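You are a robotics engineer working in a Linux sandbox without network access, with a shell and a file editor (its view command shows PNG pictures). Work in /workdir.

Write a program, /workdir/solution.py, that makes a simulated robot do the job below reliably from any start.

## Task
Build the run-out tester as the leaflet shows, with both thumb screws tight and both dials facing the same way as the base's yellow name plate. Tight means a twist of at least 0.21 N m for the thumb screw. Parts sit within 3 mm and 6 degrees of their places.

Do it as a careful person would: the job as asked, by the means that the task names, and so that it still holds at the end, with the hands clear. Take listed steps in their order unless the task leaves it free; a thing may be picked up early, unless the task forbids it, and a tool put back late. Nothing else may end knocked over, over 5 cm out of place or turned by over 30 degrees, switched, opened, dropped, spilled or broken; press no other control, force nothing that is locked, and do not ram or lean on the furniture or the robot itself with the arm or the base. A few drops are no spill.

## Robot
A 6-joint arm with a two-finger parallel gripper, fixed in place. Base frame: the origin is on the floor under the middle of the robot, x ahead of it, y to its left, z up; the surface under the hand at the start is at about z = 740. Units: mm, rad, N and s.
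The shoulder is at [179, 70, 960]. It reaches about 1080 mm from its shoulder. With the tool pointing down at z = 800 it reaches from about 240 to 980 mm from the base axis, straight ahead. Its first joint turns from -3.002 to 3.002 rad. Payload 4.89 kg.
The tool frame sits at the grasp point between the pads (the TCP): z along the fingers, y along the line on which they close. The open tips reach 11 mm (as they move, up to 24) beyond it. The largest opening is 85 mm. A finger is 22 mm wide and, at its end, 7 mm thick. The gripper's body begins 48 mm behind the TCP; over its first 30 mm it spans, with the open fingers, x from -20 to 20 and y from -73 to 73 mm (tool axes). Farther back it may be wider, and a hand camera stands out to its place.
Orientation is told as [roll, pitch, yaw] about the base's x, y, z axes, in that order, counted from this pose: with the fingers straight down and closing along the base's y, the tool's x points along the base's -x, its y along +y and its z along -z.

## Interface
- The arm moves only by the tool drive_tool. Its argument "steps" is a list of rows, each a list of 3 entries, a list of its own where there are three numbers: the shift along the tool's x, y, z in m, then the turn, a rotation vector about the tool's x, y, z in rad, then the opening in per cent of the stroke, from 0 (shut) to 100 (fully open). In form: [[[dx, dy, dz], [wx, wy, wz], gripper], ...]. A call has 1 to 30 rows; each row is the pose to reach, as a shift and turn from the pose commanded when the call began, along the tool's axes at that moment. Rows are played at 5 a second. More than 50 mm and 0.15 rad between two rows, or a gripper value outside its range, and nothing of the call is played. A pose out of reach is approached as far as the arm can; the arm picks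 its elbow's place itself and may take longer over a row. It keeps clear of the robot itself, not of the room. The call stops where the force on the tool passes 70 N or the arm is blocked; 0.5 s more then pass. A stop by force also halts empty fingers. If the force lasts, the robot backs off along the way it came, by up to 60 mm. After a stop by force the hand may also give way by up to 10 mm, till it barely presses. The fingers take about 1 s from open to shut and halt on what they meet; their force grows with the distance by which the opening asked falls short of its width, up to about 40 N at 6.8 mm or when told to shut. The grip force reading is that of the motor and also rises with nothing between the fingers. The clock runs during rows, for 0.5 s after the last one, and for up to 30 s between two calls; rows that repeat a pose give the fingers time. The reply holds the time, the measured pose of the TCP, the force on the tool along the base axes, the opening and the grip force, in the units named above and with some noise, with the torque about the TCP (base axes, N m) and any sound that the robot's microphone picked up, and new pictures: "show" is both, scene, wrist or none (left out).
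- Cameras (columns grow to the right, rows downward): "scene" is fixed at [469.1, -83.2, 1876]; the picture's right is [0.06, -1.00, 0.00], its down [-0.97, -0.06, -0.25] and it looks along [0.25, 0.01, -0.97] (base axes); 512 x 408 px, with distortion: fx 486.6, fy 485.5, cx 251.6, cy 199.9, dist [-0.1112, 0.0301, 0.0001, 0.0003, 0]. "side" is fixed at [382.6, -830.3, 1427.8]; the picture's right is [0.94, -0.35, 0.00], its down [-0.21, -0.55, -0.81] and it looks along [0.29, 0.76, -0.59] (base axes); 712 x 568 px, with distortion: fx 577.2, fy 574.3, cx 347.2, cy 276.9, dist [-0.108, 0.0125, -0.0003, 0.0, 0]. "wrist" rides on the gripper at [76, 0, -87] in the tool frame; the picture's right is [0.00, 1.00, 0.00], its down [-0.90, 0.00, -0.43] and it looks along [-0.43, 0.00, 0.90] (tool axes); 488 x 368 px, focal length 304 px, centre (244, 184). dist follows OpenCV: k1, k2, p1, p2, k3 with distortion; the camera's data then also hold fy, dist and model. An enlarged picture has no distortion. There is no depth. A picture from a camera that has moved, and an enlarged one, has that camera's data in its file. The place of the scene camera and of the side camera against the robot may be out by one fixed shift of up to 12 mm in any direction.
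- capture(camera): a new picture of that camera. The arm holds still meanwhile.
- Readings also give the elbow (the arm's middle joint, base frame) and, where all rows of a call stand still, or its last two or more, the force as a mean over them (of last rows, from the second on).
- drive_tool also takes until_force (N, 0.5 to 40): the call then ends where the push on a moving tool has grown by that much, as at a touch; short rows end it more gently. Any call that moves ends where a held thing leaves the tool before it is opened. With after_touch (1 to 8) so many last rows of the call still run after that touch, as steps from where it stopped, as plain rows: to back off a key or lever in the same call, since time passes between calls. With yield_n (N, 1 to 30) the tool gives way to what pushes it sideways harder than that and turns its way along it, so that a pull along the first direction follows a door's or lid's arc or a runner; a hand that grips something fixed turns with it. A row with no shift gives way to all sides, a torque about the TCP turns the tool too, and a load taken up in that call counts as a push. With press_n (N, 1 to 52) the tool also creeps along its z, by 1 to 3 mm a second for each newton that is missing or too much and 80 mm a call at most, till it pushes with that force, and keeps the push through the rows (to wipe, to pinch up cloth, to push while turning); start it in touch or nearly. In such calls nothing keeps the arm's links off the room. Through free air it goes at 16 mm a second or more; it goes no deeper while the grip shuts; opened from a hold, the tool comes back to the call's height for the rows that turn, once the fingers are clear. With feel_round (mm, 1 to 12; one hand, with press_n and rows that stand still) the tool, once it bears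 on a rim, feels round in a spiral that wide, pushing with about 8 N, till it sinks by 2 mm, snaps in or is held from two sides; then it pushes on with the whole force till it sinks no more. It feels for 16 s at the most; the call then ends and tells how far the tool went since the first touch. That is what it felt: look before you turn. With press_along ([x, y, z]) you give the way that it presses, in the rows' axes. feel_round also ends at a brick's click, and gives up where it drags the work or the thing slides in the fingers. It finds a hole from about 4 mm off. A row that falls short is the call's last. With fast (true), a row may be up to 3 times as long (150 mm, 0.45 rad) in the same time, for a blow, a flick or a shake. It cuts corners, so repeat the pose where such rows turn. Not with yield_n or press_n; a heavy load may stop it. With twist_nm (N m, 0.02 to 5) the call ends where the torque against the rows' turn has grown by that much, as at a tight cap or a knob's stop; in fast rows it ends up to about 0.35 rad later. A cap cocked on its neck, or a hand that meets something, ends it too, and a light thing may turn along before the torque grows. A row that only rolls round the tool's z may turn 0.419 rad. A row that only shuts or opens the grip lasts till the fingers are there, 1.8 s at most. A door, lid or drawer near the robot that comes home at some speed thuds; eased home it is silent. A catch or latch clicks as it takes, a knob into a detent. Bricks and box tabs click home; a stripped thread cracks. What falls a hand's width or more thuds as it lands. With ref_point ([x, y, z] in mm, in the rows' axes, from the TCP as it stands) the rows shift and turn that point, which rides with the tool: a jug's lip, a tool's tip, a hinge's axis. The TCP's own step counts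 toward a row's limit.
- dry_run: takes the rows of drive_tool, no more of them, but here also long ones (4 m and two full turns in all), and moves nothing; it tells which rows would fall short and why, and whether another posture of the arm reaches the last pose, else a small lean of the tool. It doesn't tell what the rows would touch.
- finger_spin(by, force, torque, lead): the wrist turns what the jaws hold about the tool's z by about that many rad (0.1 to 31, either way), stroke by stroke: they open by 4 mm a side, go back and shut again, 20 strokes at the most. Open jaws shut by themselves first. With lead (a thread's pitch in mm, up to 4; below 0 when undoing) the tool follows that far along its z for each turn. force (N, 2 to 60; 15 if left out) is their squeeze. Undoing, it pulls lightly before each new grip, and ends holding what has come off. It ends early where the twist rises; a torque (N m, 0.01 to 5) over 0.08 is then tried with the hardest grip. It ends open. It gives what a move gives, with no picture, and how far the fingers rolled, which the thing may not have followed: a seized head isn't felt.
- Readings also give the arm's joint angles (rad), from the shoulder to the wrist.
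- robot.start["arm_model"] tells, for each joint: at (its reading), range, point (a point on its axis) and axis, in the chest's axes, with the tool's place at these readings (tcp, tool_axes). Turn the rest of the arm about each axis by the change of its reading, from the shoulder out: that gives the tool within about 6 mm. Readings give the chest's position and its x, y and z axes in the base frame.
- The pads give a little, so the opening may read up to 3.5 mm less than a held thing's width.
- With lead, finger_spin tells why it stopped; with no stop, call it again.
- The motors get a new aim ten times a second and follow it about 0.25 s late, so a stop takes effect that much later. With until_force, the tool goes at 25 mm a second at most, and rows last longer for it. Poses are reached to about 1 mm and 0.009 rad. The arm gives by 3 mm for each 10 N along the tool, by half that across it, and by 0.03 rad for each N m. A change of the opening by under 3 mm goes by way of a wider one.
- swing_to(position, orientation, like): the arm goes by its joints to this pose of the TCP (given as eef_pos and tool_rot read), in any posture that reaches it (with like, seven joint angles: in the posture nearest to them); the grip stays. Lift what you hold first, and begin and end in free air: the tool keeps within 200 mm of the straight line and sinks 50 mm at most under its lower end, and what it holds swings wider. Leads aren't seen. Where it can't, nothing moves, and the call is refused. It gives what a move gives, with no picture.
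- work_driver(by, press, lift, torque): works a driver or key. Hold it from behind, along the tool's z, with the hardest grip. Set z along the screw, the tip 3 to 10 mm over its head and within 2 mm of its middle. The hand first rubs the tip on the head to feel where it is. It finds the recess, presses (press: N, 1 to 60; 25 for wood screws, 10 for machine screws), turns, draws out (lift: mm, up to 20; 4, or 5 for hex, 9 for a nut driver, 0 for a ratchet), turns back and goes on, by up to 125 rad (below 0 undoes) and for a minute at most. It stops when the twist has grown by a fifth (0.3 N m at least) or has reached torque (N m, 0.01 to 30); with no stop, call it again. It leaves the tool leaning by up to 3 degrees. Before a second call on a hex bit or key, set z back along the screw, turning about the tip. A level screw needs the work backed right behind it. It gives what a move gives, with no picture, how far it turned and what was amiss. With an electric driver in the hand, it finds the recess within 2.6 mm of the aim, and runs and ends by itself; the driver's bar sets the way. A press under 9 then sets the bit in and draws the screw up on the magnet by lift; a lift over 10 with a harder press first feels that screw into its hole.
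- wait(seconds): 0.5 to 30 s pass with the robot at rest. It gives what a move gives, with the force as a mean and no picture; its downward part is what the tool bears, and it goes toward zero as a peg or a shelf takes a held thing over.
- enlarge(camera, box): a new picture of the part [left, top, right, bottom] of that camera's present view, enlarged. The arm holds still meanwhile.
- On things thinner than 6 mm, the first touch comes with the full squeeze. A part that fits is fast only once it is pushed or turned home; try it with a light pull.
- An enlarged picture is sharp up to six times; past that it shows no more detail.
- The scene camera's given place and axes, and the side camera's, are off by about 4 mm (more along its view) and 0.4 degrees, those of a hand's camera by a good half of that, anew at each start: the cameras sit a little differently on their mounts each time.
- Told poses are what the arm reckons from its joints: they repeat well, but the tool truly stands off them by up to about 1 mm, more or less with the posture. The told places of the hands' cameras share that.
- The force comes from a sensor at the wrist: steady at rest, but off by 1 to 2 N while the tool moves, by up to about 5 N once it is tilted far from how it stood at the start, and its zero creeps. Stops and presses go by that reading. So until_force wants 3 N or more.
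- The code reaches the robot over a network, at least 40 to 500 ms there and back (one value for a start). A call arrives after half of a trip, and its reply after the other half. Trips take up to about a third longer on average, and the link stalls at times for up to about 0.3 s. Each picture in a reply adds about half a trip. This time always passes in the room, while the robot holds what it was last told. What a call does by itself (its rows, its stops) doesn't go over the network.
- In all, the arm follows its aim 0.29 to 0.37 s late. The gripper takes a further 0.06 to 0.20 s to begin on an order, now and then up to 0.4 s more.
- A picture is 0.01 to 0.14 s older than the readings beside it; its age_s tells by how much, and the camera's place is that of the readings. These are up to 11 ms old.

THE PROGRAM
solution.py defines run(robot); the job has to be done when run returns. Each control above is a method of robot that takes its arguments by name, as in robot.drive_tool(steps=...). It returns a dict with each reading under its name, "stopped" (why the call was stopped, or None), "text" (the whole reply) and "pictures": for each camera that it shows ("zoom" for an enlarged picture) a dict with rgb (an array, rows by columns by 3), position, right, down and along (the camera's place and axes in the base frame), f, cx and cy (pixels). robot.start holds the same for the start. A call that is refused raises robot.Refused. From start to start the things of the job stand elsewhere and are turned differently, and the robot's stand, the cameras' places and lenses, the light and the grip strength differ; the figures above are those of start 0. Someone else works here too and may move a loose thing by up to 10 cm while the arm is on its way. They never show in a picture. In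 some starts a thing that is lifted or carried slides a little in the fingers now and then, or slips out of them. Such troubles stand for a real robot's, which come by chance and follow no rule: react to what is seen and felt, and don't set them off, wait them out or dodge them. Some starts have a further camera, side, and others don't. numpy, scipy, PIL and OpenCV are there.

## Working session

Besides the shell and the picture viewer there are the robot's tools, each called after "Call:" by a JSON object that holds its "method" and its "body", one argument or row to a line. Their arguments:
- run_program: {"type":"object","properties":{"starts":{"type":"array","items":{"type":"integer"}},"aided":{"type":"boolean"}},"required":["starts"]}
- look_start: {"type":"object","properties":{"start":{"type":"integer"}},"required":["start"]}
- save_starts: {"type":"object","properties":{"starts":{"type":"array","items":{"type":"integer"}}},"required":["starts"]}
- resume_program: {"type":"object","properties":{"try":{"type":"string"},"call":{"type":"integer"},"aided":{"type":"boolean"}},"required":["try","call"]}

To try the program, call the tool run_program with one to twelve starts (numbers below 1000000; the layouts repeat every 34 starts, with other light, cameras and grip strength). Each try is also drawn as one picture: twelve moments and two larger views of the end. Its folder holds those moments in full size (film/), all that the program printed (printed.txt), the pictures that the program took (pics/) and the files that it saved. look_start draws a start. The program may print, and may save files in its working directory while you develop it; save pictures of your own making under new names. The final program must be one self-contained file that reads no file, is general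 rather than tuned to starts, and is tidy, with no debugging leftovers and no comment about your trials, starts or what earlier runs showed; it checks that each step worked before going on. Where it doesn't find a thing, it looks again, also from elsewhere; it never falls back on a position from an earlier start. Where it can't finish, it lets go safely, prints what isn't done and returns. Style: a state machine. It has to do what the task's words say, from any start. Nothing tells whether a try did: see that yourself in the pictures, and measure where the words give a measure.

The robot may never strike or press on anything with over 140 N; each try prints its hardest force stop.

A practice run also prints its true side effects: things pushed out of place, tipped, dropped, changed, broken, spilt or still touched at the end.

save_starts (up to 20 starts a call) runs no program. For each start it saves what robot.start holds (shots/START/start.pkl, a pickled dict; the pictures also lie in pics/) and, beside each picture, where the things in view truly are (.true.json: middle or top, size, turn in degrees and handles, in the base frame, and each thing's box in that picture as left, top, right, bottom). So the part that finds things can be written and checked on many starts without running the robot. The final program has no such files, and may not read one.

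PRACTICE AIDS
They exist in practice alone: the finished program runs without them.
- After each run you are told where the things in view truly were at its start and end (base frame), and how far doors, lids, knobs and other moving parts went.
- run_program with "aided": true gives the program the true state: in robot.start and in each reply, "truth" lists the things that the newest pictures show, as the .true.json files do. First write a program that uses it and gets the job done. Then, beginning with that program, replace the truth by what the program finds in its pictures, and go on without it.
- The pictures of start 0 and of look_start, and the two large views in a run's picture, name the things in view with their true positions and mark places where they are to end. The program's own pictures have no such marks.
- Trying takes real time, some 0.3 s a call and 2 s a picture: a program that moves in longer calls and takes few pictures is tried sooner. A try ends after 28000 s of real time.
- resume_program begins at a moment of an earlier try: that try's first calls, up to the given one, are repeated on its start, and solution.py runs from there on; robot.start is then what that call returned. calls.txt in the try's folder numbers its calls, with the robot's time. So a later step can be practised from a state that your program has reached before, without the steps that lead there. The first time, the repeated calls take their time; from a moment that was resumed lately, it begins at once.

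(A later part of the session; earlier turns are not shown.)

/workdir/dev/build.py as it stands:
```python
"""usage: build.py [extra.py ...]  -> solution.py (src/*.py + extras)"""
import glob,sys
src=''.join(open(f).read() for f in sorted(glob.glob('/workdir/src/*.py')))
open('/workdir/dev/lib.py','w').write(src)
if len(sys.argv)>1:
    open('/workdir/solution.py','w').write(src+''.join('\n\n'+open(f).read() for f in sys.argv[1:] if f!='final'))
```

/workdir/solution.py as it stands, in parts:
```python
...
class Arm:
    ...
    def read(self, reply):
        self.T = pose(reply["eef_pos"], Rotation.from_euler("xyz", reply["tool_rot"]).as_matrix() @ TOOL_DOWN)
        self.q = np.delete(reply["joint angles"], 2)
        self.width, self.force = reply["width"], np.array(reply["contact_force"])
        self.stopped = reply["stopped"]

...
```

```bash
cd /workdir; cat src/g_job.py
```

```text
# ---------------------------------------------------------------- the job

PARKS = [pose([200, -380, 1090], rot(-1.2 * EZ) @ TOOL_DOWN), pose([40, 450, 1090], rot(1.4 * EZ) @ TOOL_DOWN)]
# What is on the table, in the order in which it is best told apart.
STOCK = {BASE: 1, BRIDGE: 1, SCREW_RACK: 1, PIN_RACK: 1, DIAL: 2, CRADLE: 1, VEE: 2, SCREW: 2,
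         COLLAR: 2, PIN: 1, STOP: 1, BUSH: 2, PILLAR: 2, BAR: 1, DOWEL: 4}
DOUBTFUL = 0.4
BAR_PLAY = 6.0
# By how many degrees a long part may have swung between the fingers, in the order in which that is tried.
SWINGS = {DIAL: (0, 3.3, -3.3, 6.6, -6.6, 0), SCREW: (0, 1.3, -1.3, 0)}
# The screws' pitch, the way that they go when turned in, the least turn that this takes, and the twist to reach.
THREAD_PITCH, THREAD_LENGTH, THREAD_TURN, TIGHT = 1.25, 7.5, 20.0, 0.3


@dataclass(eq=False)
class Seat:
    """A part's place on the base. The part slides into it by depth, and the fingers stay over floor."""
    shape: Shape
    place: np.ndarray
    depth: float
    floor: float
    mate: "Seat" = None
    part: Thing = None
    tight: bool = False
    setbacks: int = 0


def leaflet_steps():
    """The seats in the leaflet's order."""
    ends, sides = (-PILLAR_X, PILLAR_X), (-BUSH_X, BUSH_X)
    bridge = Seat(BRIDGE, pose([0, 0, 86]), 8, 75)
    collars = [Seat(COLLAR, pose([x, 0, 95]), 3, 98, bridge) for x in ends]
    bushes = [Seat(BUSH, pose([x, 0, 87.3]), 11, 98, bridge) for x in sides]
    return [*(Seat(DOWEL, pose([x, y, 13]), 14, BASE_TOP) for x, y in DOWEL_HOLES),
            *(Seat(VEE, pose([x, 0, BASE_TOP]), 18, BASE_TOP) for x in (-66, 66)),
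            Seat(STOP, pose([STOP_X, 0, 13]), 14, BASE_TOP),
            Seat(BAR, pose([-88, 0, 59.5], lying(0)), 18, BASE_TOP),
            *(Seat(PILLAR, pose([x, 0, BASE_TOP - SOCKET_DEPTH]), SOCKET_DEPTH, BASE_TOP) for x in ends),
            bridge, *collars,
            *(Seat(SCREW, pose([x, 0, BASE_TOP - SOCKET_DEPTH]), 87, 108, collar) for x, collar in zip(ends, collars)),
            Seat(PIN, pose([0, 0, 65.5]), 32.5, 98, bridge), *bushes,
            *(Seat(DIAL, pose([x, 0, 65.5]), 42, 98, bush) for x, bush in zip(sides, bushes))]


class Stuck(Exception):
    """The job cannot go on."""


class Job:
    """A state machine: each state is a method that returns the next one."""

    def __init__(self, robot):
        self.arm, self.seats, self.things = Arm(robot), leaflet_steps(), []
        self.base = self.table = self.gain = self.scene_error = None
        self.seat, self.parks = self.seats[0], list(PARKS)
        self.part = self.move = self.leave = self.in_hand = self.trouble = None
        self.phantoms, self.misses, self.waiting, self.spots, self.uncovered = [], [], [], [], []
        self.swept, self.inspected, self.refusals = False, False, 0
        self.chest, self.wall = Thing(CHEST, np.eye(4), True), None

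    # ------------------------------------------------------------ helpers

    def others(self, *without):
        """The things on the table, but for these and the one in the hand."""
        return [t for t in self.things if t not in without and (t is not self.part or self.in_hand is None)]

    def room(self, *without, margin=USUAL_MARGIN):
        return Room(self.arm.linkage, [*self.others(*without), *filter(None, (self.chest, self.wall))], margin)

    def screens(self, *without):
        held = [] if self.in_hand is None or self.part in without else [(self.part.shape, self.arm.T @ self.in_hand)]
        return [(t.shape, t.T) for t in self.others(*without)] + held

    def loose(self, shape):
        return [t for t in self.things if t.shape is shape and not t.built]

    def missing(self):
        return [s for s, count in STOCK.items() if sum(t.shape is s for t in self.things) < count]

    def doubtful(self):
        return [t for t in self.things if t.trust < DOUBTFUL]

    def neighbours(self, part, distance):
        """The things within a distance of a part, the nearest first."""
        tree = cKDTree(part.points)
        gaps = {t: tree.query(t.points[::3], distance_upper_bound=distance)[0].min() for t in self.others(part)
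                if norm(t.middle - part.middle) < t.shape.radius + part.shape.radius + distance}
        return sorted((t for t in gaps if gaps[t] < distance), key=gaps.get)

    def movable(self, thing):
        return thing.shape in GRIPS and not thing.built and thing not in self.waiting

    def lift_for(self, part):
        """How far a part has to rise to be free of what is round it."""
        points, low = self.room(part).points, part.points[:, 2].min()
        beside = cKDTree(part.points[:, :2]).query(points[:, :2], distance_upper_bound=8)[0] < 8
        return max(STANDOFF, min(points[beside, 2].max(initial=0) - low + 12, 110))

    def burdens(self, part):
        """The loose parts that lie on a part."""
        above = (part.points[::2, None] + np.outer(np.arange(4, 60, 3), EZ)).reshape(-1, 3)
        return [t for t in self.neighbours(part, 30) if self.movable(t) and t.middle[2] > part.middle[2] - 2
                and t.shape.inside(apply(inv(t.T), above), -1.0).sum() > 3]

    def travel(self, T, opening=STROKE):
        """Goes to a pose by a way that clears everything; an empty hand takes that opening. Tells whether it got there."""
        arm = self.arm
        held = None if self.in_hand is None else (self.part.shape, self.in_hand)
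        poses = self.room().route(arm.q, arm.linkage.joints(T), arm.width if held else max(arm.width, opening), held)
        if poses is None:
            return False
        arm.opening = arm.opening if held else opening
        done = arm.drive([*poses[:-1], T], rest=2)
        arm.settle()
        return done

    def look_from(self, target, distance, slant, avoid=()):
        T = self.room(self.part).viewpoint(target, distance, slant, self.arm.mount, self.arm.q, STROKE, avoid)
        return T is not None and self.travel(T)

    def chart(self, points=None, margin=0):
        """A picture of the hand camera in which to find things."""
        view, self.gain = in_standard_colours(self.arm.photo(points, margin), self.things, self.gain)
        return Chart(view)

    def move_base(self, T):
        change = T @ inv(self.base.T)
        for thing in self.things:
            thing.T = change @ thing.T if thing.built else thing.T

    def seat_pose(self, seat):
        T = self.base.T @ seat.place
        if seat.mate:
            mate, nominal = seat.mate.part.T, self.base.T @ seat.mate.place
            point = apply(mate @ inv(nominal), T[:3, 3]) if seat.mate.shape is BRIDGE else mate[:3, 3]
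            T = pose([*point[:2], T[2, 3]], T[:3, :3])
        return T

    def seat_site(self, room, twist=0.0):
        seat = self.seat
        return Site(room, seat.shape, self.seat_pose(seat) @ turn(twist * EZ), LEAVING, self.base.T[2, 3] + seat.floor,
                    seat.depth + 45, self.misses, aimed=seat.shape is not BAR)

    def destination(self):
        return self.move.target if self.move.aside else self.seat_pose(self.seat) @ turn(self.move.twist * EZ)

    def holding(self):
        return self.move.width - 4.5 < self.arm.width < self.move.width + 3

    def grip_trouble(self):
        """The state that deals with a grip that has gone wrong, or None."""
        if self.arm.width < 2.5:
            survey = self.start_over("it slipped out")
            return survey if self.move.aside else self.peek
        if not self.holding() and not self.move.aside:
            self.setback("it has turned in the fingers")
            return self.set_aside
        return None

    def setback(self, what, weight=1):
        print(f"{self.seat.shape.name}: {what}")
        self.seat.setbacks += weight
        if self.seat.setbacks > 16:
            raise Stuck(what)

    def start_over(self, what, weight=1):
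        """Gives up what is known of the part's place."""
        self.things = [t for t in self.things if t is not self.part or t.built]
        self.part = self.in_hand = None
        self.setback(what, weight)
        return self.survey

    # ------------------------------------------------------------ finding things

    def survey(self):
        """Maps the table with the scene camera."""
        self.travel(self.parks[0])
        view = self.arm.scene_map()
        if self.scene_error is None and not self.calibrate(view):
            self.parks.reverse()
            return self.start_over("the base was not found", 4)
        view.T = self.scene_error @ view.T
        chart = Chart(view)
        leaflet = Thing(LEAFLET, chart.find_leaflet().T)
        chart.explain(leaflet)
        self.table = chart.table_outline()
        chart.keep_to(self.table)
        self.wall = Thing(WALL, far_edge(self.table), True)
        for base in chart.find(BASE, 0.45)[:1]:
            if gap(base.T, self.base.T)[0] > 3:
                self.move_base(base.T)
        built = [t for t in self.things if t.built]
        for thing in built:
            chart.explain(thing)
        stayed = [t for t in self.others() if not t.built and t.shape is not LEAFLET and t.trust == 1 and chart.confirm(t)]
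        self.things = [leaflet, *built, *stayed] + [self.part] * (self.in_hand is not None)
        self.take_stock(chart, 0.28)
        patches = sorted(chart.leftovers(), key=lambda uv: not any(chart.has_colour(uv, s) for s in self.missing()))
        self.spots = [view.on_level(uv.mean(0), TABLE_Z + 25) for uv in patches[:8]]
        self.swept = False
        return self.search if self.in_hand is None else self.carry

    def candidates(self, chart, shape, least_score):
        """The places that a chart suggests for a shape, but for those where it has been sought in vain."""
        return [f for f in chart.find(shape, least_score)
                if all(p.shape is not shape or norm(apply(f.T, shape.middle) - p.middle) > 10 for p in self.phantoms)]

    def take_stock(self, chart, least_score):
        """Adds the missing things that a chart shows. Those of one colour vie for its patches, the larger ones first."""
        for colour in dict.fromkeys(shape.colour for shape in STOCK):
            while True:
                found = [Thing(shape, f.T, trust=f.score) for shape in self.missing() if shape.colour == colour
                         for f in self.candidates(chart, shape, least_score)]
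                if not found:
                    break
                self.things.append(max(found, key=lambda t: t.trust + 0.002 * t.shape.radius))
                chart.explain(self.things[-1])

    def account_for(self, chart, things, spare=None):
        """Corrects the places of these things by a chart of the hand camera, and takes them out of it. Returns those that it belies."""
        belied = []
        for thing in things:
            if not thing.built:
                found = fit(thing.shape, thing.T, [chart.view], (1.5, 1.5, 0.01), (1e-4, 1e-4, 0.005), 2.5, self.screens(thing))
                if found.score > 0.4 and found.samples > 40:
                    thing.T, thing.trust = found.T, thing.trust if thing.shape in GRIPS else 1.0
                elif found.score < 0.15 and found.samples > 60 and thing.trust > 0 and thing.shape in STOCK:
                    belied.append(thing)
            chart.explain(thing, spare)
        return belied

    def scan(self, spot, slant=0.0):
        """Looks round a spot with the hand camera, which overrules the map there, for the things that are missing."""
        if not self.look_from(spot, 290, slant):
            return
        chart = self.chart()
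        chart.keep_to(self.table)
        sought = {shape.colour for shape in self.missing()}
        unsure = [t for t in self.things if norm(t.middle - spot) < 90 and t.trust < (1 if t.shape.colour in sought else DOUBTFUL)]
        self.things = [t for t in self.things if t not in unsure]
        self.account_for(chart, [t for t in self.things if norm(t.middle - spot) < 330 + t.shape.radius])
        self.take_stock(chart, 0.45)
        for thing in unsure:
            if thing.trust >= DOUBTFUL and thing.shape in self.missing() and not any(
                    t.shape.colour == thing.shape.colour and norm(t.middle - thing.middle) < 15 for t in self.things):
                self.things.append(thing)
                chart.explain(thing)
        for uv in chart.leftovers()[:3]:
            shapes = [s for s in self.missing() if s in GRIPS and chart.has_colour(uv, s)]
            if shapes and norm(chart.view.on_level(uv.mean(0), spot[2]) - spot) < 120:
                self.examine(chart, uv, shapes)
        self.take_stock(chart, 0.28)

    def examine(self, chart, uv, shapes):
        """Looks at a patch from two more sides and adds the thing, of one of these shapes, that is propped up there."""
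        charts, spot = [chart], chart.view.on_level(uv.mean(0), TABLE_Z + 25)
        for _ in range(2):
            if self.look_from(spot, 260, 35 * DEG, [unit(spot - c.view.eye) for c in charts]):
                charts.append(self.chart(spot + np.array([[0, 0, -25], [0, 0, 60]]), 60))
                for thing in self.things:
                    charts[-1].explain(thing)
        found, shape = max(((fit_propped(s, uv, charts, self.others()), s) for s in shapes), key=lambda pair: pair[0].score)
        if found.score > 0.33:
            self.things.append(Thing(shape, found.T))
            chart.explain(self.things[-1])

    def search(self):
        """Looks at the spots that the map leaves in doubt."""
        for thing in self.doubtful():
            if thing in self.things:
                self.scan(thing.middle)
        while self.spots and self.missing():
            self.scan(self.spots.pop(0))
        self.spots = []
        return self.choose

    def calibrate(self, scene):
        """Finds the errors of both cameras' given places from pictures of the base. Tells whether it saw the base."""
        arm, chart = self.arm, Chart(scene)
        leaflet = Thing(LEAFLET, chart.find_leaflet().T)
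        chart.explain(leaflet)
        finds = chart.find(BASE, 0.2)
        if not finds:
            return False
        seen = fit(BASE, finds[0].T, [scene], (5, 5, 20), LEVEL_TURN)
        self.base = Thing(BASE, pose([*seen.T[:2, 3], TABLE_Z], seen.T[:3, :3]), True)
        self.things, views = [leaflet, self.base], []
        outward = azimuth(seen.T[:3, 3] - arm.linkage.shoulder)
        for height, yaw in ((260, -1.7), (260, 0), (260, 1.7), (135, 1.7), (135, 0), (135, -1.7)):
            if self.travel(pose(self.base.T[:3, 3] + height * EZ, rot((outward + yaw) * EZ) @ TOOL_DOWN)):
                views.append(arm.photo())
        if len(views) < 3:
            return False
        poses = [self.base.T @ turn(a * DEG * EZ) for a in (-1, 0, 1)]
        rough = search(BASE, poses, [Responses(v, 3.0) for v in views[:3]], 35, 1.5)[0]
        error, found = fit_mount(BASE, rough.T, views)
        if found.score < 0.3:
            return False
        arm.mount, self.base.T = arm.mount @ error, found.T
< truncated lines 302-511 >
....set_aside
        arrived = self.travel(shifted(self.leave.T, (45 + (0 if aside else self.seat.depth)) * EZ))
        if state := self.grip_trouble():
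            return state
        if not arrived:
            self.misses.append(self.leave.T)
            self.setback("the way to the seat is blocked")
            return self.survey
        if not aside and not self.follow_base(arm.photo()):
            self.setback("the base is not where it was")
            return self.survey
        return self.aim

    def follow_base(self, view):
        """Corrects the base's place by a picture; a leap has to fit clearly better. Tells whether the base may be there."""
        near, far = (fit(BASE, self.base.T, [view], (play, play, 0.01), (1e-4, 1e-4, swing), reach, self.screens(self.base))
                     for play, swing, reach in ((0.7, 0.002, 2.0), (3, 0.03, 4.0)))
        found = far if far.score > near.score + 0.08 else near
        if found.score > 0.3 and found.samples > 100:
            self.move_base(found.T)
        return found.score > 0.2 or found.samples < 100

    def set_aside(self):
        """Looks for a free spot on which the part can be left as it is held: at rest, or else as flat as may be."""
        room, shape, now = self.room(), self.part.shape, (self.arm.T @ self.in_hand)[:3, :3]
        swings = [rot(a * DEG * self.arm.T[:3, 1]) @ now for a in range(-90, 91, 15)]
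        swings.sort(key=lambda R: ((shape.points.mean(0) - shape.points) @ R[2]).max())
        for R in [rest[0] for rest in RESTS[shape]] + swings:
            for T in staging_poses(room, self.table, shape, R, 1 if shape.round and R[2, 2] == 1 else 360):
                if Site(room, shape, T, LEAVING).stance(self.move.grasp).T is not None:
                    self.move = replace(self.move, target=T, aside=True)
                    return self.carry
        raise Stuck("there is no room to put it down")

    def pinch(self):
        """The point, in the tool's frame, midway between the places where the pads bear on the part."""
        points = apply(self.in_hand, self.part.shape.points)
        off_pad = np.maximum(abs(points - (tip_reach(self.move.width) - 19) * EZ)[:, ::2] - [11, 19], 0).max(1)
        bearing = abs(points[:, 1]) - 10 * off_pad
        return points[bearing > bearing.max() - 0.8].mean(0) * [1, 0, 1]

    def measure_in_hand(self, view):
        """Finds where the part sits between the fingers; it may have slid or turned there."""
        shape, held, pinch = self.part.shape, self.in_hand, self.pinch()
        own = [View(view.rgb, self.arm.mount, view.f, view.centre, [(view.screens[0][0], np.eye(4))])]
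        tilt = (0.06, 0.06, 0.06) if shape is DIAL else (0.02, 0.06, 0.02)
        found = fit(shape, held, own, (0.35, 0.2, 0.6), tilt, 2.0, pivot=pinch)
        if found.score < 0.56 or norm(apply(found.T @ inv(held), pinch) - pinch) > 1.2 or gap(found.T, held)[1] > 2.5 * DEG:
            starts = [(shifted(turned_about(held, pinch, rot(a * DEG * EY)), shift), pinch + shift)
                      for shift in np.array(list(product((-4, 0, 4), (0,), range(-3, 13, 3)))) for a in (-19, -11, -5, 0, 5, 11, 19)]
            other = max((fit(shape, T, own, (1.2, 0.2, 1.2), tilt, 2.0, pivot=p) for T, p in starts),
                        key=lambda f: f.score - 0.003 * norm(apply(f.T, shape.points) - apply(held, shape.points)).mean())
            found = other if other.score > found.score + 0.08 else found
        return found

    def tool_for(self, target):
        """The tool's pose that puts the held part at a target, turned as little as may be from the present."""
        now, shape = self.arm.T @ self.in_hand, self.part.shape
        T = min(twins(shape, target), key=lambda P: gap(P, now)[1])
        if shape.round:
            T = pose(T[:3, 3], align(now[:3, 2], T[:3, 2]) @ now[:3, :3])
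        return T @ inv(self.in_hand)

    def measure_mate(self, view):
        """Finds, in a close picture, the thing that the part goes into. Tells whether it may be there."""
        mate = self.seat.mate.part if self.seat.mate else self.base
        found = fit(mate.shape, mate.T, [view], (0.7, 0.7, 0.01), (1e-4, 1e-4, 0.002), 2.0, self.screens(mate))
        if found.score > 0.35 and self.seat.mate:
            mate.T = found.T
        elif found.score > 0.35:
            self.move_base(found.T)
        return found.score > 0.18 or found.samples < 50

    def aim(self):
        """Measures part and seat in one picture, close to each other."""
        arm, seat, part = self.arm, self.seat, self.part
        height = 16 + (0 if self.move.aside else seat.depth)
        arm.line(shifted(self.tool_for(self.destination()), height * EZ), 8.0, rest=2, until_force=8)
        arm.settle()
        if state := self.grip_trouble():
            return state
        points = apply(arm.T @ self.in_hand, part.shape.points)
        view = arm.photo(np.vstack([points, points[points[:, 2] < points[:, 2].min() + 3] - 22 * EZ]), 12)
        found = self.measure_in_hand(view)
        if found.score > 0.25:
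            self.in_hand = found.T
        if self.move.aside:
            return self.put_down
        if not self.measure_mate(view) and seat.setbacks % 4 == 0:
            arm.rise(30)
            self.setback("the seat is not where it was")
            return self.survey
        return self.insert

    def let_go(self):
        arm = self.arm
        self.part.T, self.in_hand = arm.T @ self.in_hand, None
        arm.grip(self.leave.opening)
        arm.rise(STANDOFF)

    def put_down(self):
        """Lowers the part onto the table."""
        arm, T = self.arm, self.tool_for(self.move.target)
        arm.line(shifted(T, 5 * EZ), 5.0, until_force=6)
        arm.line(shifted(T, -4 * EZ), 1.0, until_force=3)
        self.let_go()
        self.part.T = resting(self.part.shape, self.move.target[:3, :3], self.part.middle, TABLE_Z)
        self.part = self.waiting[0] if self.waiting else self.part
        return self.peek if self.refusals and not self.trouble else self.choose

    def enter(self):
        """Brings the part's foot over its seat, and returns the tool's pose for the seated part.

        A long part may have swung between the fingers unseen, so its tip is tried in the hole to either side.
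        """
        arm, seat, held, pinch = self.arm, self.seat, self.in_hand, self.pinch()
        for swing in SWINGS.get(seat.shape, (0,)):
            self.in_hand = turned_about(held, pinch, rot(swing * DEG * EY))
            T = shifted(self.tool_for(self.destination()), BAR_PLAY * (seat.shape is BAR) * self.base.T[:3, 0])
            arm.line(shifted(T, (seat.depth + 5) * EZ), 5.0, until_force=8)
            if seat.shape not in SWINGS or arm.line(shifted(T, (seat.depth - 7) * EZ), 1.5, until_force=5):
                break
            arm.rise(5 + seat.depth + T[2, 3] - arm.goal[2, 3])
        return T

    def push_home(self, T):
        """Slides the part down to a pose of the tool, feeling round where it catches. Returns how far it falls short."""
        arm, seat = self.arm, self.seat
        for tries_left in (2, 1, 0):
            arm.line(pose([*arm.goal[:2, 3], T[2, 3] - 6], T[:3, :3]), 2.0, until_force=8)
            short = arm.T[2, 3] - T[2, 3]
            if short < max(seat.depth - 5, 1.2) or not tries_left:
                short = arm.press(15)[2, 3] - T[2, 3]
                if short < 2.2 or seat.shape is BAR:
                    break
            if not tries_left or seat.shape is DIAL and short > 26:
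                break
            arm.press(15, feel_round=4)
        return short

    def insert(self):
        """Slides the part into its seat and pushes it home. The bar goes in clear of the end stop."""
        arm, seat = self.arm, self.seat
        T = self.enter()
        short = self.push_home(T) if norm((arm.T - T)[:2, 3]) < 5 else seat.depth
        if not self.holding():
            arm.rise(seat.depth + STANDOFF)
            return self.grip_trouble() or self.aim
        if short > 2.8:
            arm.rise(seat.depth + 30 - min(short, seat.depth))
            self.setback("it does not go in")
            self.refusals += 1
            return self.aim if self.refusals < 3 else self.set_aside
        self.refusals = 0
        self.let_go()
        return self.slide_bar if seat.shape is BAR else self.look if self.move.twist else self.check

    def slide_bar(self):
        """Pushes the bar along its vees up to the end stop, with the side of the shut fingers."""
        arm, along = self.arm, self.base.T[:3, 0]
        point = apply(self.seat_pose(self.seat), BAR.high[2] * EZ) + 11.5 * along + (tip_reach(0) - 5) * EZ
        ends = [pose(point, rot((azimuth(along) + a) * EZ) @ TOOL_DOWN) for a in (0, np.pi)]
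        for end in sorted(ends, key=lambda T: gap(T, arm.T)[1]):
            start = shifted(end, (BAR_PLAY + 16) * along)
            if self.travel(shifted(start, 30 * EZ), 0):
                pushed = arm.line(start, 5.0, until_force=6) and (arm.line(end, 2.0, until_force=6) or gap(arm.T, end)[0] < 2)
                arm.line(shifted(arm.goal, 4 * along), 2.0, rest=0)
                arm.rise(STANDOFF)
                if pushed:
                    return self.check
        self.setback("it does not slide up to the stop")
        return self.look

    def seat_views(self):
        """Pictures of the seat from above and from the side."""
        points, views = apply(self.seat_pose(self.seat), self.seat.shape.points), []
        for slant in (0, 40 * DEG):
            if self.look_from(points.mean(0), 210 + 0.5 * self.seat.shape.radius, slant):
                views.append(self.arm.photo(points, 20))
        return views or [self.arm.photo(points, 20)]

    def find_in_seat(self, views, play):
        """The part's best fit in its seat, where it may stand proud and a dial may face any way."""
        shape, T = self.seat.shape, self.seat_pose(self.seat)
        wrong = [shifted(T, z * EZ) for z in (4, 8, 13)] + [T @ turn(a * DEG * EZ) for a in range(15, 360, 15) if shape is DIAL]
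        right, *others = (fit(shape, P, views, (play, play, 3), (0.005, 0.005, 0.1), 2.0, self.screens(self.part)) for P in (T, *wrong))
        return max([right] + [f for f in others if f.score > right.score + 0.08], key=lambda f: f.score)

    def sits_right(self, views, play=1.0):
        """Updates the part's pose from pictures of its seat, and tells whether it sits right."""
        found, T = self.find_in_seat(views, play), self.seat_pose(self.seat)
        right = found.score > 0.28 and found.T[2, 3] < T[2, 3] + 2 + play and gap(found.T, T)[1] < 4 * DEG
        self.part.T = pose([*found.T[:2, 3], T[2, 3]], T[:3, :3]) if right else found.T
        return right

    def seat_is_taken(self):
        """Whether a part shows in the seat; if so, that becomes the part at hand."""
        self.part, self.refusals = None, 0
        found = self.find_in_seat(self.seat_views(), 1.0)
        if found.score > 0.42:
            self.part = Thing(self.seat.shape, found.T)
            self.things.append(self.part)
        return self.part is not None

    def peek(self):
        """Looks whether a part has dropped into the seat."""
        return self.check if self.seat_is_taken() else self.survey

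    def check(self):
        """Looks whether the part sits in its seat. The bar, a dial and any part in doubt get a closer look."""
        seat, part = self.seat, self.part
        points = apply(self.seat_pose(seat), part.shape.points)
        plain = part.shape not in (BAR, DIAL) and self.sits_right([self.arm.photo(points, 16)], 0.2)
        if not (plain or self.sits_right(self.seat_views())):
            self.setback("it does not sit right")
            return self.look
        part.built, seat.part = True, part
        return self.tighten if seat.shape is SCREW else self.choose

    def tighten(self):
        """Grips the screw's head from above and turns it down until it is tight."""
        arm, part = self.arm, self.part
        head = apply(part.T, 106.5 * EZ) + (tip_reach(29.6) - 7) * EZ
        T = pose(head, rot((azimuth(head - arm.linkage.shoulder) - 0.2) * EZ) @ TOOL_DOWN)
        if self.travel(shifted(T, 40 * EZ), 42):
            found = fit(SCREW, part.T, [arm.photo(part.points)], (1.5, 1.5, 0.3), 1e-4, 2.0, self.screens(part))
            T = shifted(T, (found.T - part.T)[:3, 3] * [1, 1, 0] * (found.score > 0.3))
            arm.line(T, 4.0, until_force=6)
        if gap(arm.T, T)[0] > 3:
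            self.setback("its head cannot be reached", 3)
            return self.tighten
        turned = 0
        while True:
            rolled, tight = arm.spin(by=31, force=15, torque=TIGHT, lead=THREAD_PITCH)
            turned += rolled
            if tight and turned > THREAD_TURN:
                break
            if tight:
                self.setback("it jams before it is down", 4)
                turned -= arm.spin(by=-4, force=15, lead=-THREAD_PITCH)[0]
                arm.grip(42)
            elif turned > 3 * THREAD_TURN or rolled < 1:
                self.setback("it is not tight yet", 3)
        arm.rise(STANDOFF)
        part.T, self.seat.tight = shifted(part.T, -THREAD_LENGTH * EZ), True
        return self.choose

    def inspect(self):
        """Looks once more at the first dial, beside which the second was set."""
        self.seat, self.inspected = self.seats[-2], True
        self.part = self.seat.part
        if self.sits_right(self.seat_views()):
            return self.finish
        self.part.built, self.seat.part = False, None
        self.setback("it has been disturbed")
        return self.look

    def give_up(self):
        """Frees the hand. If even setting the part aside fails, it is lowered onto whatever is under it."""
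        if self.in_hand is not None:
            self.arm.line(shifted(self.arm.goal, (TABLE_Z - self.arm.goal[2, 3]) * EZ), 4.0, until_force=4)
            self.leave = Stance(0, self.arm.T, self.arm.width + 10)
            self.let_go()
        return self.finish

    def finish(self):
        """Takes the hand away and reports."""
        if self.arm.width < 60 and self.arm.T[2, 3] < TABLE_Z + 200:
            self.arm.rise(STANDOFF)
        self.travel(self.parks[0])
        undone = [seat.shape.name + (" (not tight)" if seat.part else "") for seat in self.seats
                  if seat.part is None or seat.shape is SCREW and not seat.tight]
        print(f"Stopped, as {self.trouble}. Not done: {', '.join(undone)}." if self.trouble else "The run-out tester is built.")


def run(robot):
    job = Job(robot)
    state, stops = job.survey, 0
    while state and stops < 3:
        try:
            state = state()
        except (Stuck, robot.Refused) as trouble:
            job.trouble, stops = job.trouble or str(trouble), stops + 1
            state = job.set_aside if job.in_hand is not None and stops == 1 else job.give_up
```

```bash
cd /workdir; sed -n 300,515p src/g_job.py
```

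```text
            return False
        arm.mount, self.base.T = arm.mount @ error, found.T
        self.scene_error = found.T @ inv(seen.T)
        self.gain = in_standard_colours(views[1], self.things, None)[1]
        return True

    def sweep(self):
        """Goes over the table with the hand camera for a missing part, and then lifts what it could lie under."""
        if not self.swept:
            self.swept, self.phantoms = True, []
            if self.seat_is_taken():
                return self.check
            spots = [np.array([x, y, TABLE_Z]) for x, y in product(range(460, 1100, 190), range(-600, 520, 220))]
            spots = [p for p in spots if cv2.pointPolygonTest(self.table[:, :2].astype(np.float32), p[:2], True) > -40]
            for spot in sorted(spots, key=lambda p: norm(p - self.base.middle)):
                if not self.loose(self.seat.shape):
                    self.scan(spot, 12 * DEG * (self.seat.setbacks % 3))
            return self.choose
        for cover in self.loose(DIAL) + self.loose(BRIDGE):
            if cover not in self.uncovered:
                self.uncovered.append(cover)
                self.spots, self.waiting = [cover.middle], []
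                return self.turn_to(cover)
        self.parks.reverse()
        return self.start_over("it was not found", 5)

    # ------------------------------------------------------------ choosing

    def choose(self):
        """Picks the next seat and a part for it."""
        seat = next((s for s in self.seats if s.part is None), None)
        if seat is None or self.trouble:
            return self.finish if self.trouble or self.inspected else self.inspect
        if seat is not self.seat:
            self.seat, self.misses = seat, []
        parts, self.waiting = self.loose(seat.shape), []
        if self.part not in parts:
            self.part = None
        if self.spots or not parts:
            return self.search if self.spots else self.sweep
        on_base = self.burdens(self.base)
        self.part = self.part or min(parts, key=lambda t: (
            t not in on_base, len(self.burdens(t)), len(self.neighbours(t, 20)), norm(t.middle - self.base.middle)))
        return self.look

    def obstacles(self):
        """The loose parts that lie on the part or, if that is on its way to its seat, on the base."""
        on_base = [] if self.waiting else [t for t in self.burdens(self.base) if t is not self.part]
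        return self.burdens(self.part) + on_base

    def turn_to(self, other):
        """Lets the part wait while another is set aside."""
        self.setback(f"the {other.shape.name} is in the way")
        self.waiting.append(self.part)
        self.part = other
        return self.look

    def lose_sight(self, what):
        """Uncovers a part that does not show well, or else strikes it from the stock."""
        for other in self.burdens(self.part):
            return self.turn_to(other)
        self.phantoms.append(self.part)
        return self.start_over(what)

    def look_again_for(self, other):
        """Seeks a neighbour of the part close by and, failing that, on a new map."""
        self.setback(f"the {other.shape.name} beside it is not where it was")
        other.trust = 0
        self.scan(other.middle)
        if other.shape not in self.missing():
            return self.choose
        self.phantoms.append(other)
        return self.survey

    def look(self):
        """Measures the part and its neighbours with the hand camera, from two sides where there is doubt."""
        part, shape = self.part, self.part.shape
        distance = 210 + 0.5 * shape.radius
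        if not self.look_from(part.middle, distance, 0):
            return self.start_over("there is no view of it")
        chart = self.chart(part.points, 32)
        views, near = [chart.view], self.neighbours(part, 110)
        for other in self.account_for(chart, near, part):
            return self.look_again_for(other)
        chart.keep_to(self.table)
        known = fit(shape, part.T, views, LEVEL, LEVEL_TURN, 2.5, self.screens(part))
        finds = [f for f in self.candidates(chart, shape, 0.25)
                 if known.score < 0.5 or norm(apply(f.T, shape.middle) - part.middle) < 25]
        if known.score > (0.4 if part.trust < 1 else 0.28) and not any(same_place(shape, known.T, f.T) for f in finds):
            finds = sorted([*finds, Find(known.T, known.score - 0.05, 0.05)], key=lambda f: -f.score)
        if not finds:
            return self.lose_sight("it is not where it was")
        finds = [f for f in finds if f.score > finds[0].score - 0.1 and norm(apply(f.T, shape.middle) - apply(finds[0].T, shape.middle)) < 25]
        found = fit(shape, finds[0].T, views, LEVEL, LEVEL_TURN, 1.5)
        part.T = found.T
        if shape is DIAL:
            finds.append(Find(found.T @ turn(np.pi * EZ), found.score, finds[0].handicap))
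        if len(finds) > 1 or found.score < 0.5 or self.neighbours(part, 6):
            lengthwise = [unit(side * part.T[:3, 2] - EZ) for side in (-0.84, 0.84) if shape.round and abs(part.T[2, 2]) < 0.7]
            if self.look_from(part.middle, distance, 40 * DEG, [unit(part.middle - chart.view.eye), *lengthwise]):
                slanted = self.chart(np.vstack([part.points, part.points + 25 * EZ]), 15)
                for thing in near:
                    slanted.explain(thing, part)
                found = likeliest_pose(shape, finds, [chart, slanted], near)
        if found.score < 0.28 and part.trust < 1:
            return self.lose_sight("its pose is not clear")
        part.T, part.trust = found.T, 1.0
        if shape.round and abs(part.T[2, 2]) > 0.9 and near:
            part.T = turned_about(part.T, part.middle, rot((azimuth(near[0].T[:3, 0]) - azimuth(part.T[:3, 0])) * EZ))
        return self.plan

    def best_way(self, room, part, to_seat):
        """The best move that brings a part to the seat or nearer to it, or else just out of the way.

        A dial that the arm cannot seat facing the front is seated facing another way first, and then taken from above.
        """
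        target, lift = self.seat_site(room) if to_seat else None, self.lift_for(part)
        sideways = unit(np.cross(part.middle - self.arm.linkage.shoulder, EZ))
        for lean in (0, 8 * DEG, 16 * DEG) if part.shape is BRIDGE else (0,):
            T = turned_about(part.T, part.middle, rot(lean * sideways))
            source = Site(room, part.shape, shifted(T, 12 * lean * EZ), TAKING, rise=lift, misses=self.misses)
            move = target and best_move(source, target)
            if not move or move.cost > 8:
                move = cheapest([move, staging_move(source, target, self.table)])
            for twist in np.array([90, 180, 270]) * DEG if target and part.shape is DIAL and (not move or move.cost > 12) else ():
                detour = best_move(source, self.seat_site(room, twist))
                move = cheapest([move, detour and replace(detour, cost=detour.cost + 8, twist=twist)])
            if move:
                return move
        return None

    def plan(self):
        """Chooses how to move the part, or which other part to set aside first."""
        part, to_seat = self.part, not self.waiting
        for other in self.obstacles():
            return self.turn_to(other)
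        self.move = self.best_way(self.room(part), part, to_seat)
        if not self.move or to_seat and self.move.take.cost > 3:
            options = {}
            around = self.neighbours(Thing(part.shape, self.seat_pose(self.seat)), 45) if to_seat and not self.move else []
            for other in [t for t in self.neighbours(part, 45)[:4] + around if self.movable(t) and t is not part]:
                after = self.best_way(self.room(part, other), part, to_seat)
                if after and (not self.move or after.cost < self.move.cost - 2):
                    first = self.best_way(self.room(other), other, False)
                    options[other] = after.cost + (first.cost if first else 40)
            if options and (not self.move or min(options.values()) < self.move.cost):
                return self.turn_to(min(options, key=options.get))
        if not self.move and len(self.misses) % 4 < 2:
            self.move = self.best_way(self.room(part, margin=LEAST_MARGIN), part, to_seat)
        return self.pick if self.move else self.nudge

    def nudge(self):
        """Pushes a part that cannot be gripped to where it can be. Where that does not help, it makes room round it."""
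        arm, part = self.arm, self.part
        push = best_push(self.room(part, margin=LEAST_MARGIN), part, self.table, self.misses)
        crowd = [t for t in self.neighbours(part, 45) if self.movable(t)]
        if crowd and (push is None or len(self.misses) > 1):
            return self.turn_to(crowd[0])
        if push is None:
            return self.start_over("there is no way to grip it", 2)
        start, end = push
        self.setback("it has to be pushed clear")
        self.misses.append(start)
        if self.travel(shifted(start, 30 * EZ), 0):
            arm.line(start, 3.0, until_force=5)
            if gap(arm.T, start)[0] < 2.5:
                arm.line(end, 2.0, until_force=12)
                part.T = shifted(part.T, (arm.T - start)[:3, 3] * [0.8, 0.8, 0])
                arm.line(shifted(arm.goal, 4 * unit((start - end)[:3, 3])), 2.0, rest=0)
            arm.rise(30)
        return self.look

    # ------------------------------------------------------------ moving a part

    def pick(self):
        """Checks the part's place from just above, grips it and lifts it."""
        arm, part, take = self.arm, self.part, self.move.take
        if not self.travel(shifted(take.T, STANDOFF * EZ), take.opening):
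            self.misses.append(take.T)
            return self.start_over("the way to it is blocked")
        found = fit(part.shape, part.T, [arm.photo(part.points)], (2, 2, 0.1), LEVEL_TURN, 2.5, self.screens(part))
        if found.score < 0.3:
            self.setback("it has moved")
            return self.look
        T, held = found.T @ inv(part.T) @ take.T, inv(take.T) @ self.move.source
        part.T = found.T
        arm.line(shifted(T, 35 * EZ), rest=0)
        arm.line(T, 4.0, until_force=6)
        trouble = "the fingers met something"
        if gap(arm.T, T)[0] < 2.5:
            held = shifted(held, (inv(arm.T) @ T)[:3, 3] * [1, 0, 1])
            arm.grip(0)
            trouble = None if self.holding() else "the grip failed"
        if trouble:
            self.misses.append(T)
            arm.grip(take.opening)
            arm.rise(STANDOFF)
            self.setback(trouble)
            self.spots = [part.middle] if self.missing() else []
            return self.search if self.spots else self.look
        self.in_hand = held
        arm.rise(self.lift_for(part))
        return self.grip_trouble() or self.carry

    def carry(self):
        """Brings the part over its target, and checks that the base is where it was."""
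        arm, room, aside = self.arm, self.room(), self.move.aside
        site = Site(room, self.part.shape, self.move.target, LEAVING) if aside else self.seat_site(room, self.move.twist)
        self.leave = site.stance(self.move.grasp)
        if self.leave.T is None:
            self.setback("there is no room at the target")
            return self.set_aside
        arrived = self.travel(shifted(self.leave.T, (45 + (0 if aside else self.seat.depth)) * EZ))
        if state := self.grip_trouble():
            return state
        if not arrived:
```

```bash
cd /workdir; python3 - <<'E'
p='src/g_job.py'; s=open(p).read()
old='''        except (Stuck, robot.Refused) as trouble:
            job.trouble, stops = job.trouble or str(trouble), stops + 1
'''
new='''        except Exception as trouble:  # Whatever stops the job, the hand is freed and the rest is reported.
            job.trouble, stops = job.trouble or trouble, stops + 1
'''
assert old in s; s=s.replace(old,new)
old='''print(f"Stopped, as {self.trouble}. Not done: {', '.join(undone)}." if self.trouble'''
new='''print(f"Stopped: {self.trouble}. Not done: {', '.join(undone)}." if self.trouble'''
assert old in s; s=s.replace(old,new)
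open(p,'w').write(s)
E
python3 dev/build.py final; python3 -m py_compile solution.py && tail -14 solution.py; python3 -m pyflakes solution.py 2>&1 | head; cp -r src /tmp/src_run025
```

```text
        undone = [seat.shape.name + (" (not tight)" if seat.part else "") for seat in self.seats
                  if seat.part is None or seat.shape is SCREW and not seat.tight]
        print(f"Stopped: {self.trouble}. Not done: {', '.join(undone)}." if self.trouble else "The run-out tester is built.")


def run(robot):
    job = Job(robot)
    state, stops = job.survey, 0
    while state and stops < 3:
        try:
            state = state()
        except Exception as trouble:  # Whatever stops the job, the hand is freed and the rest is reported.
            job.trouble, stops = job.trouble or trouble, stops + 1
            state = job.set_aside if job.in_hand is not None and stops == 1 else job.give_up
python3.13: No module named pyflakes
```

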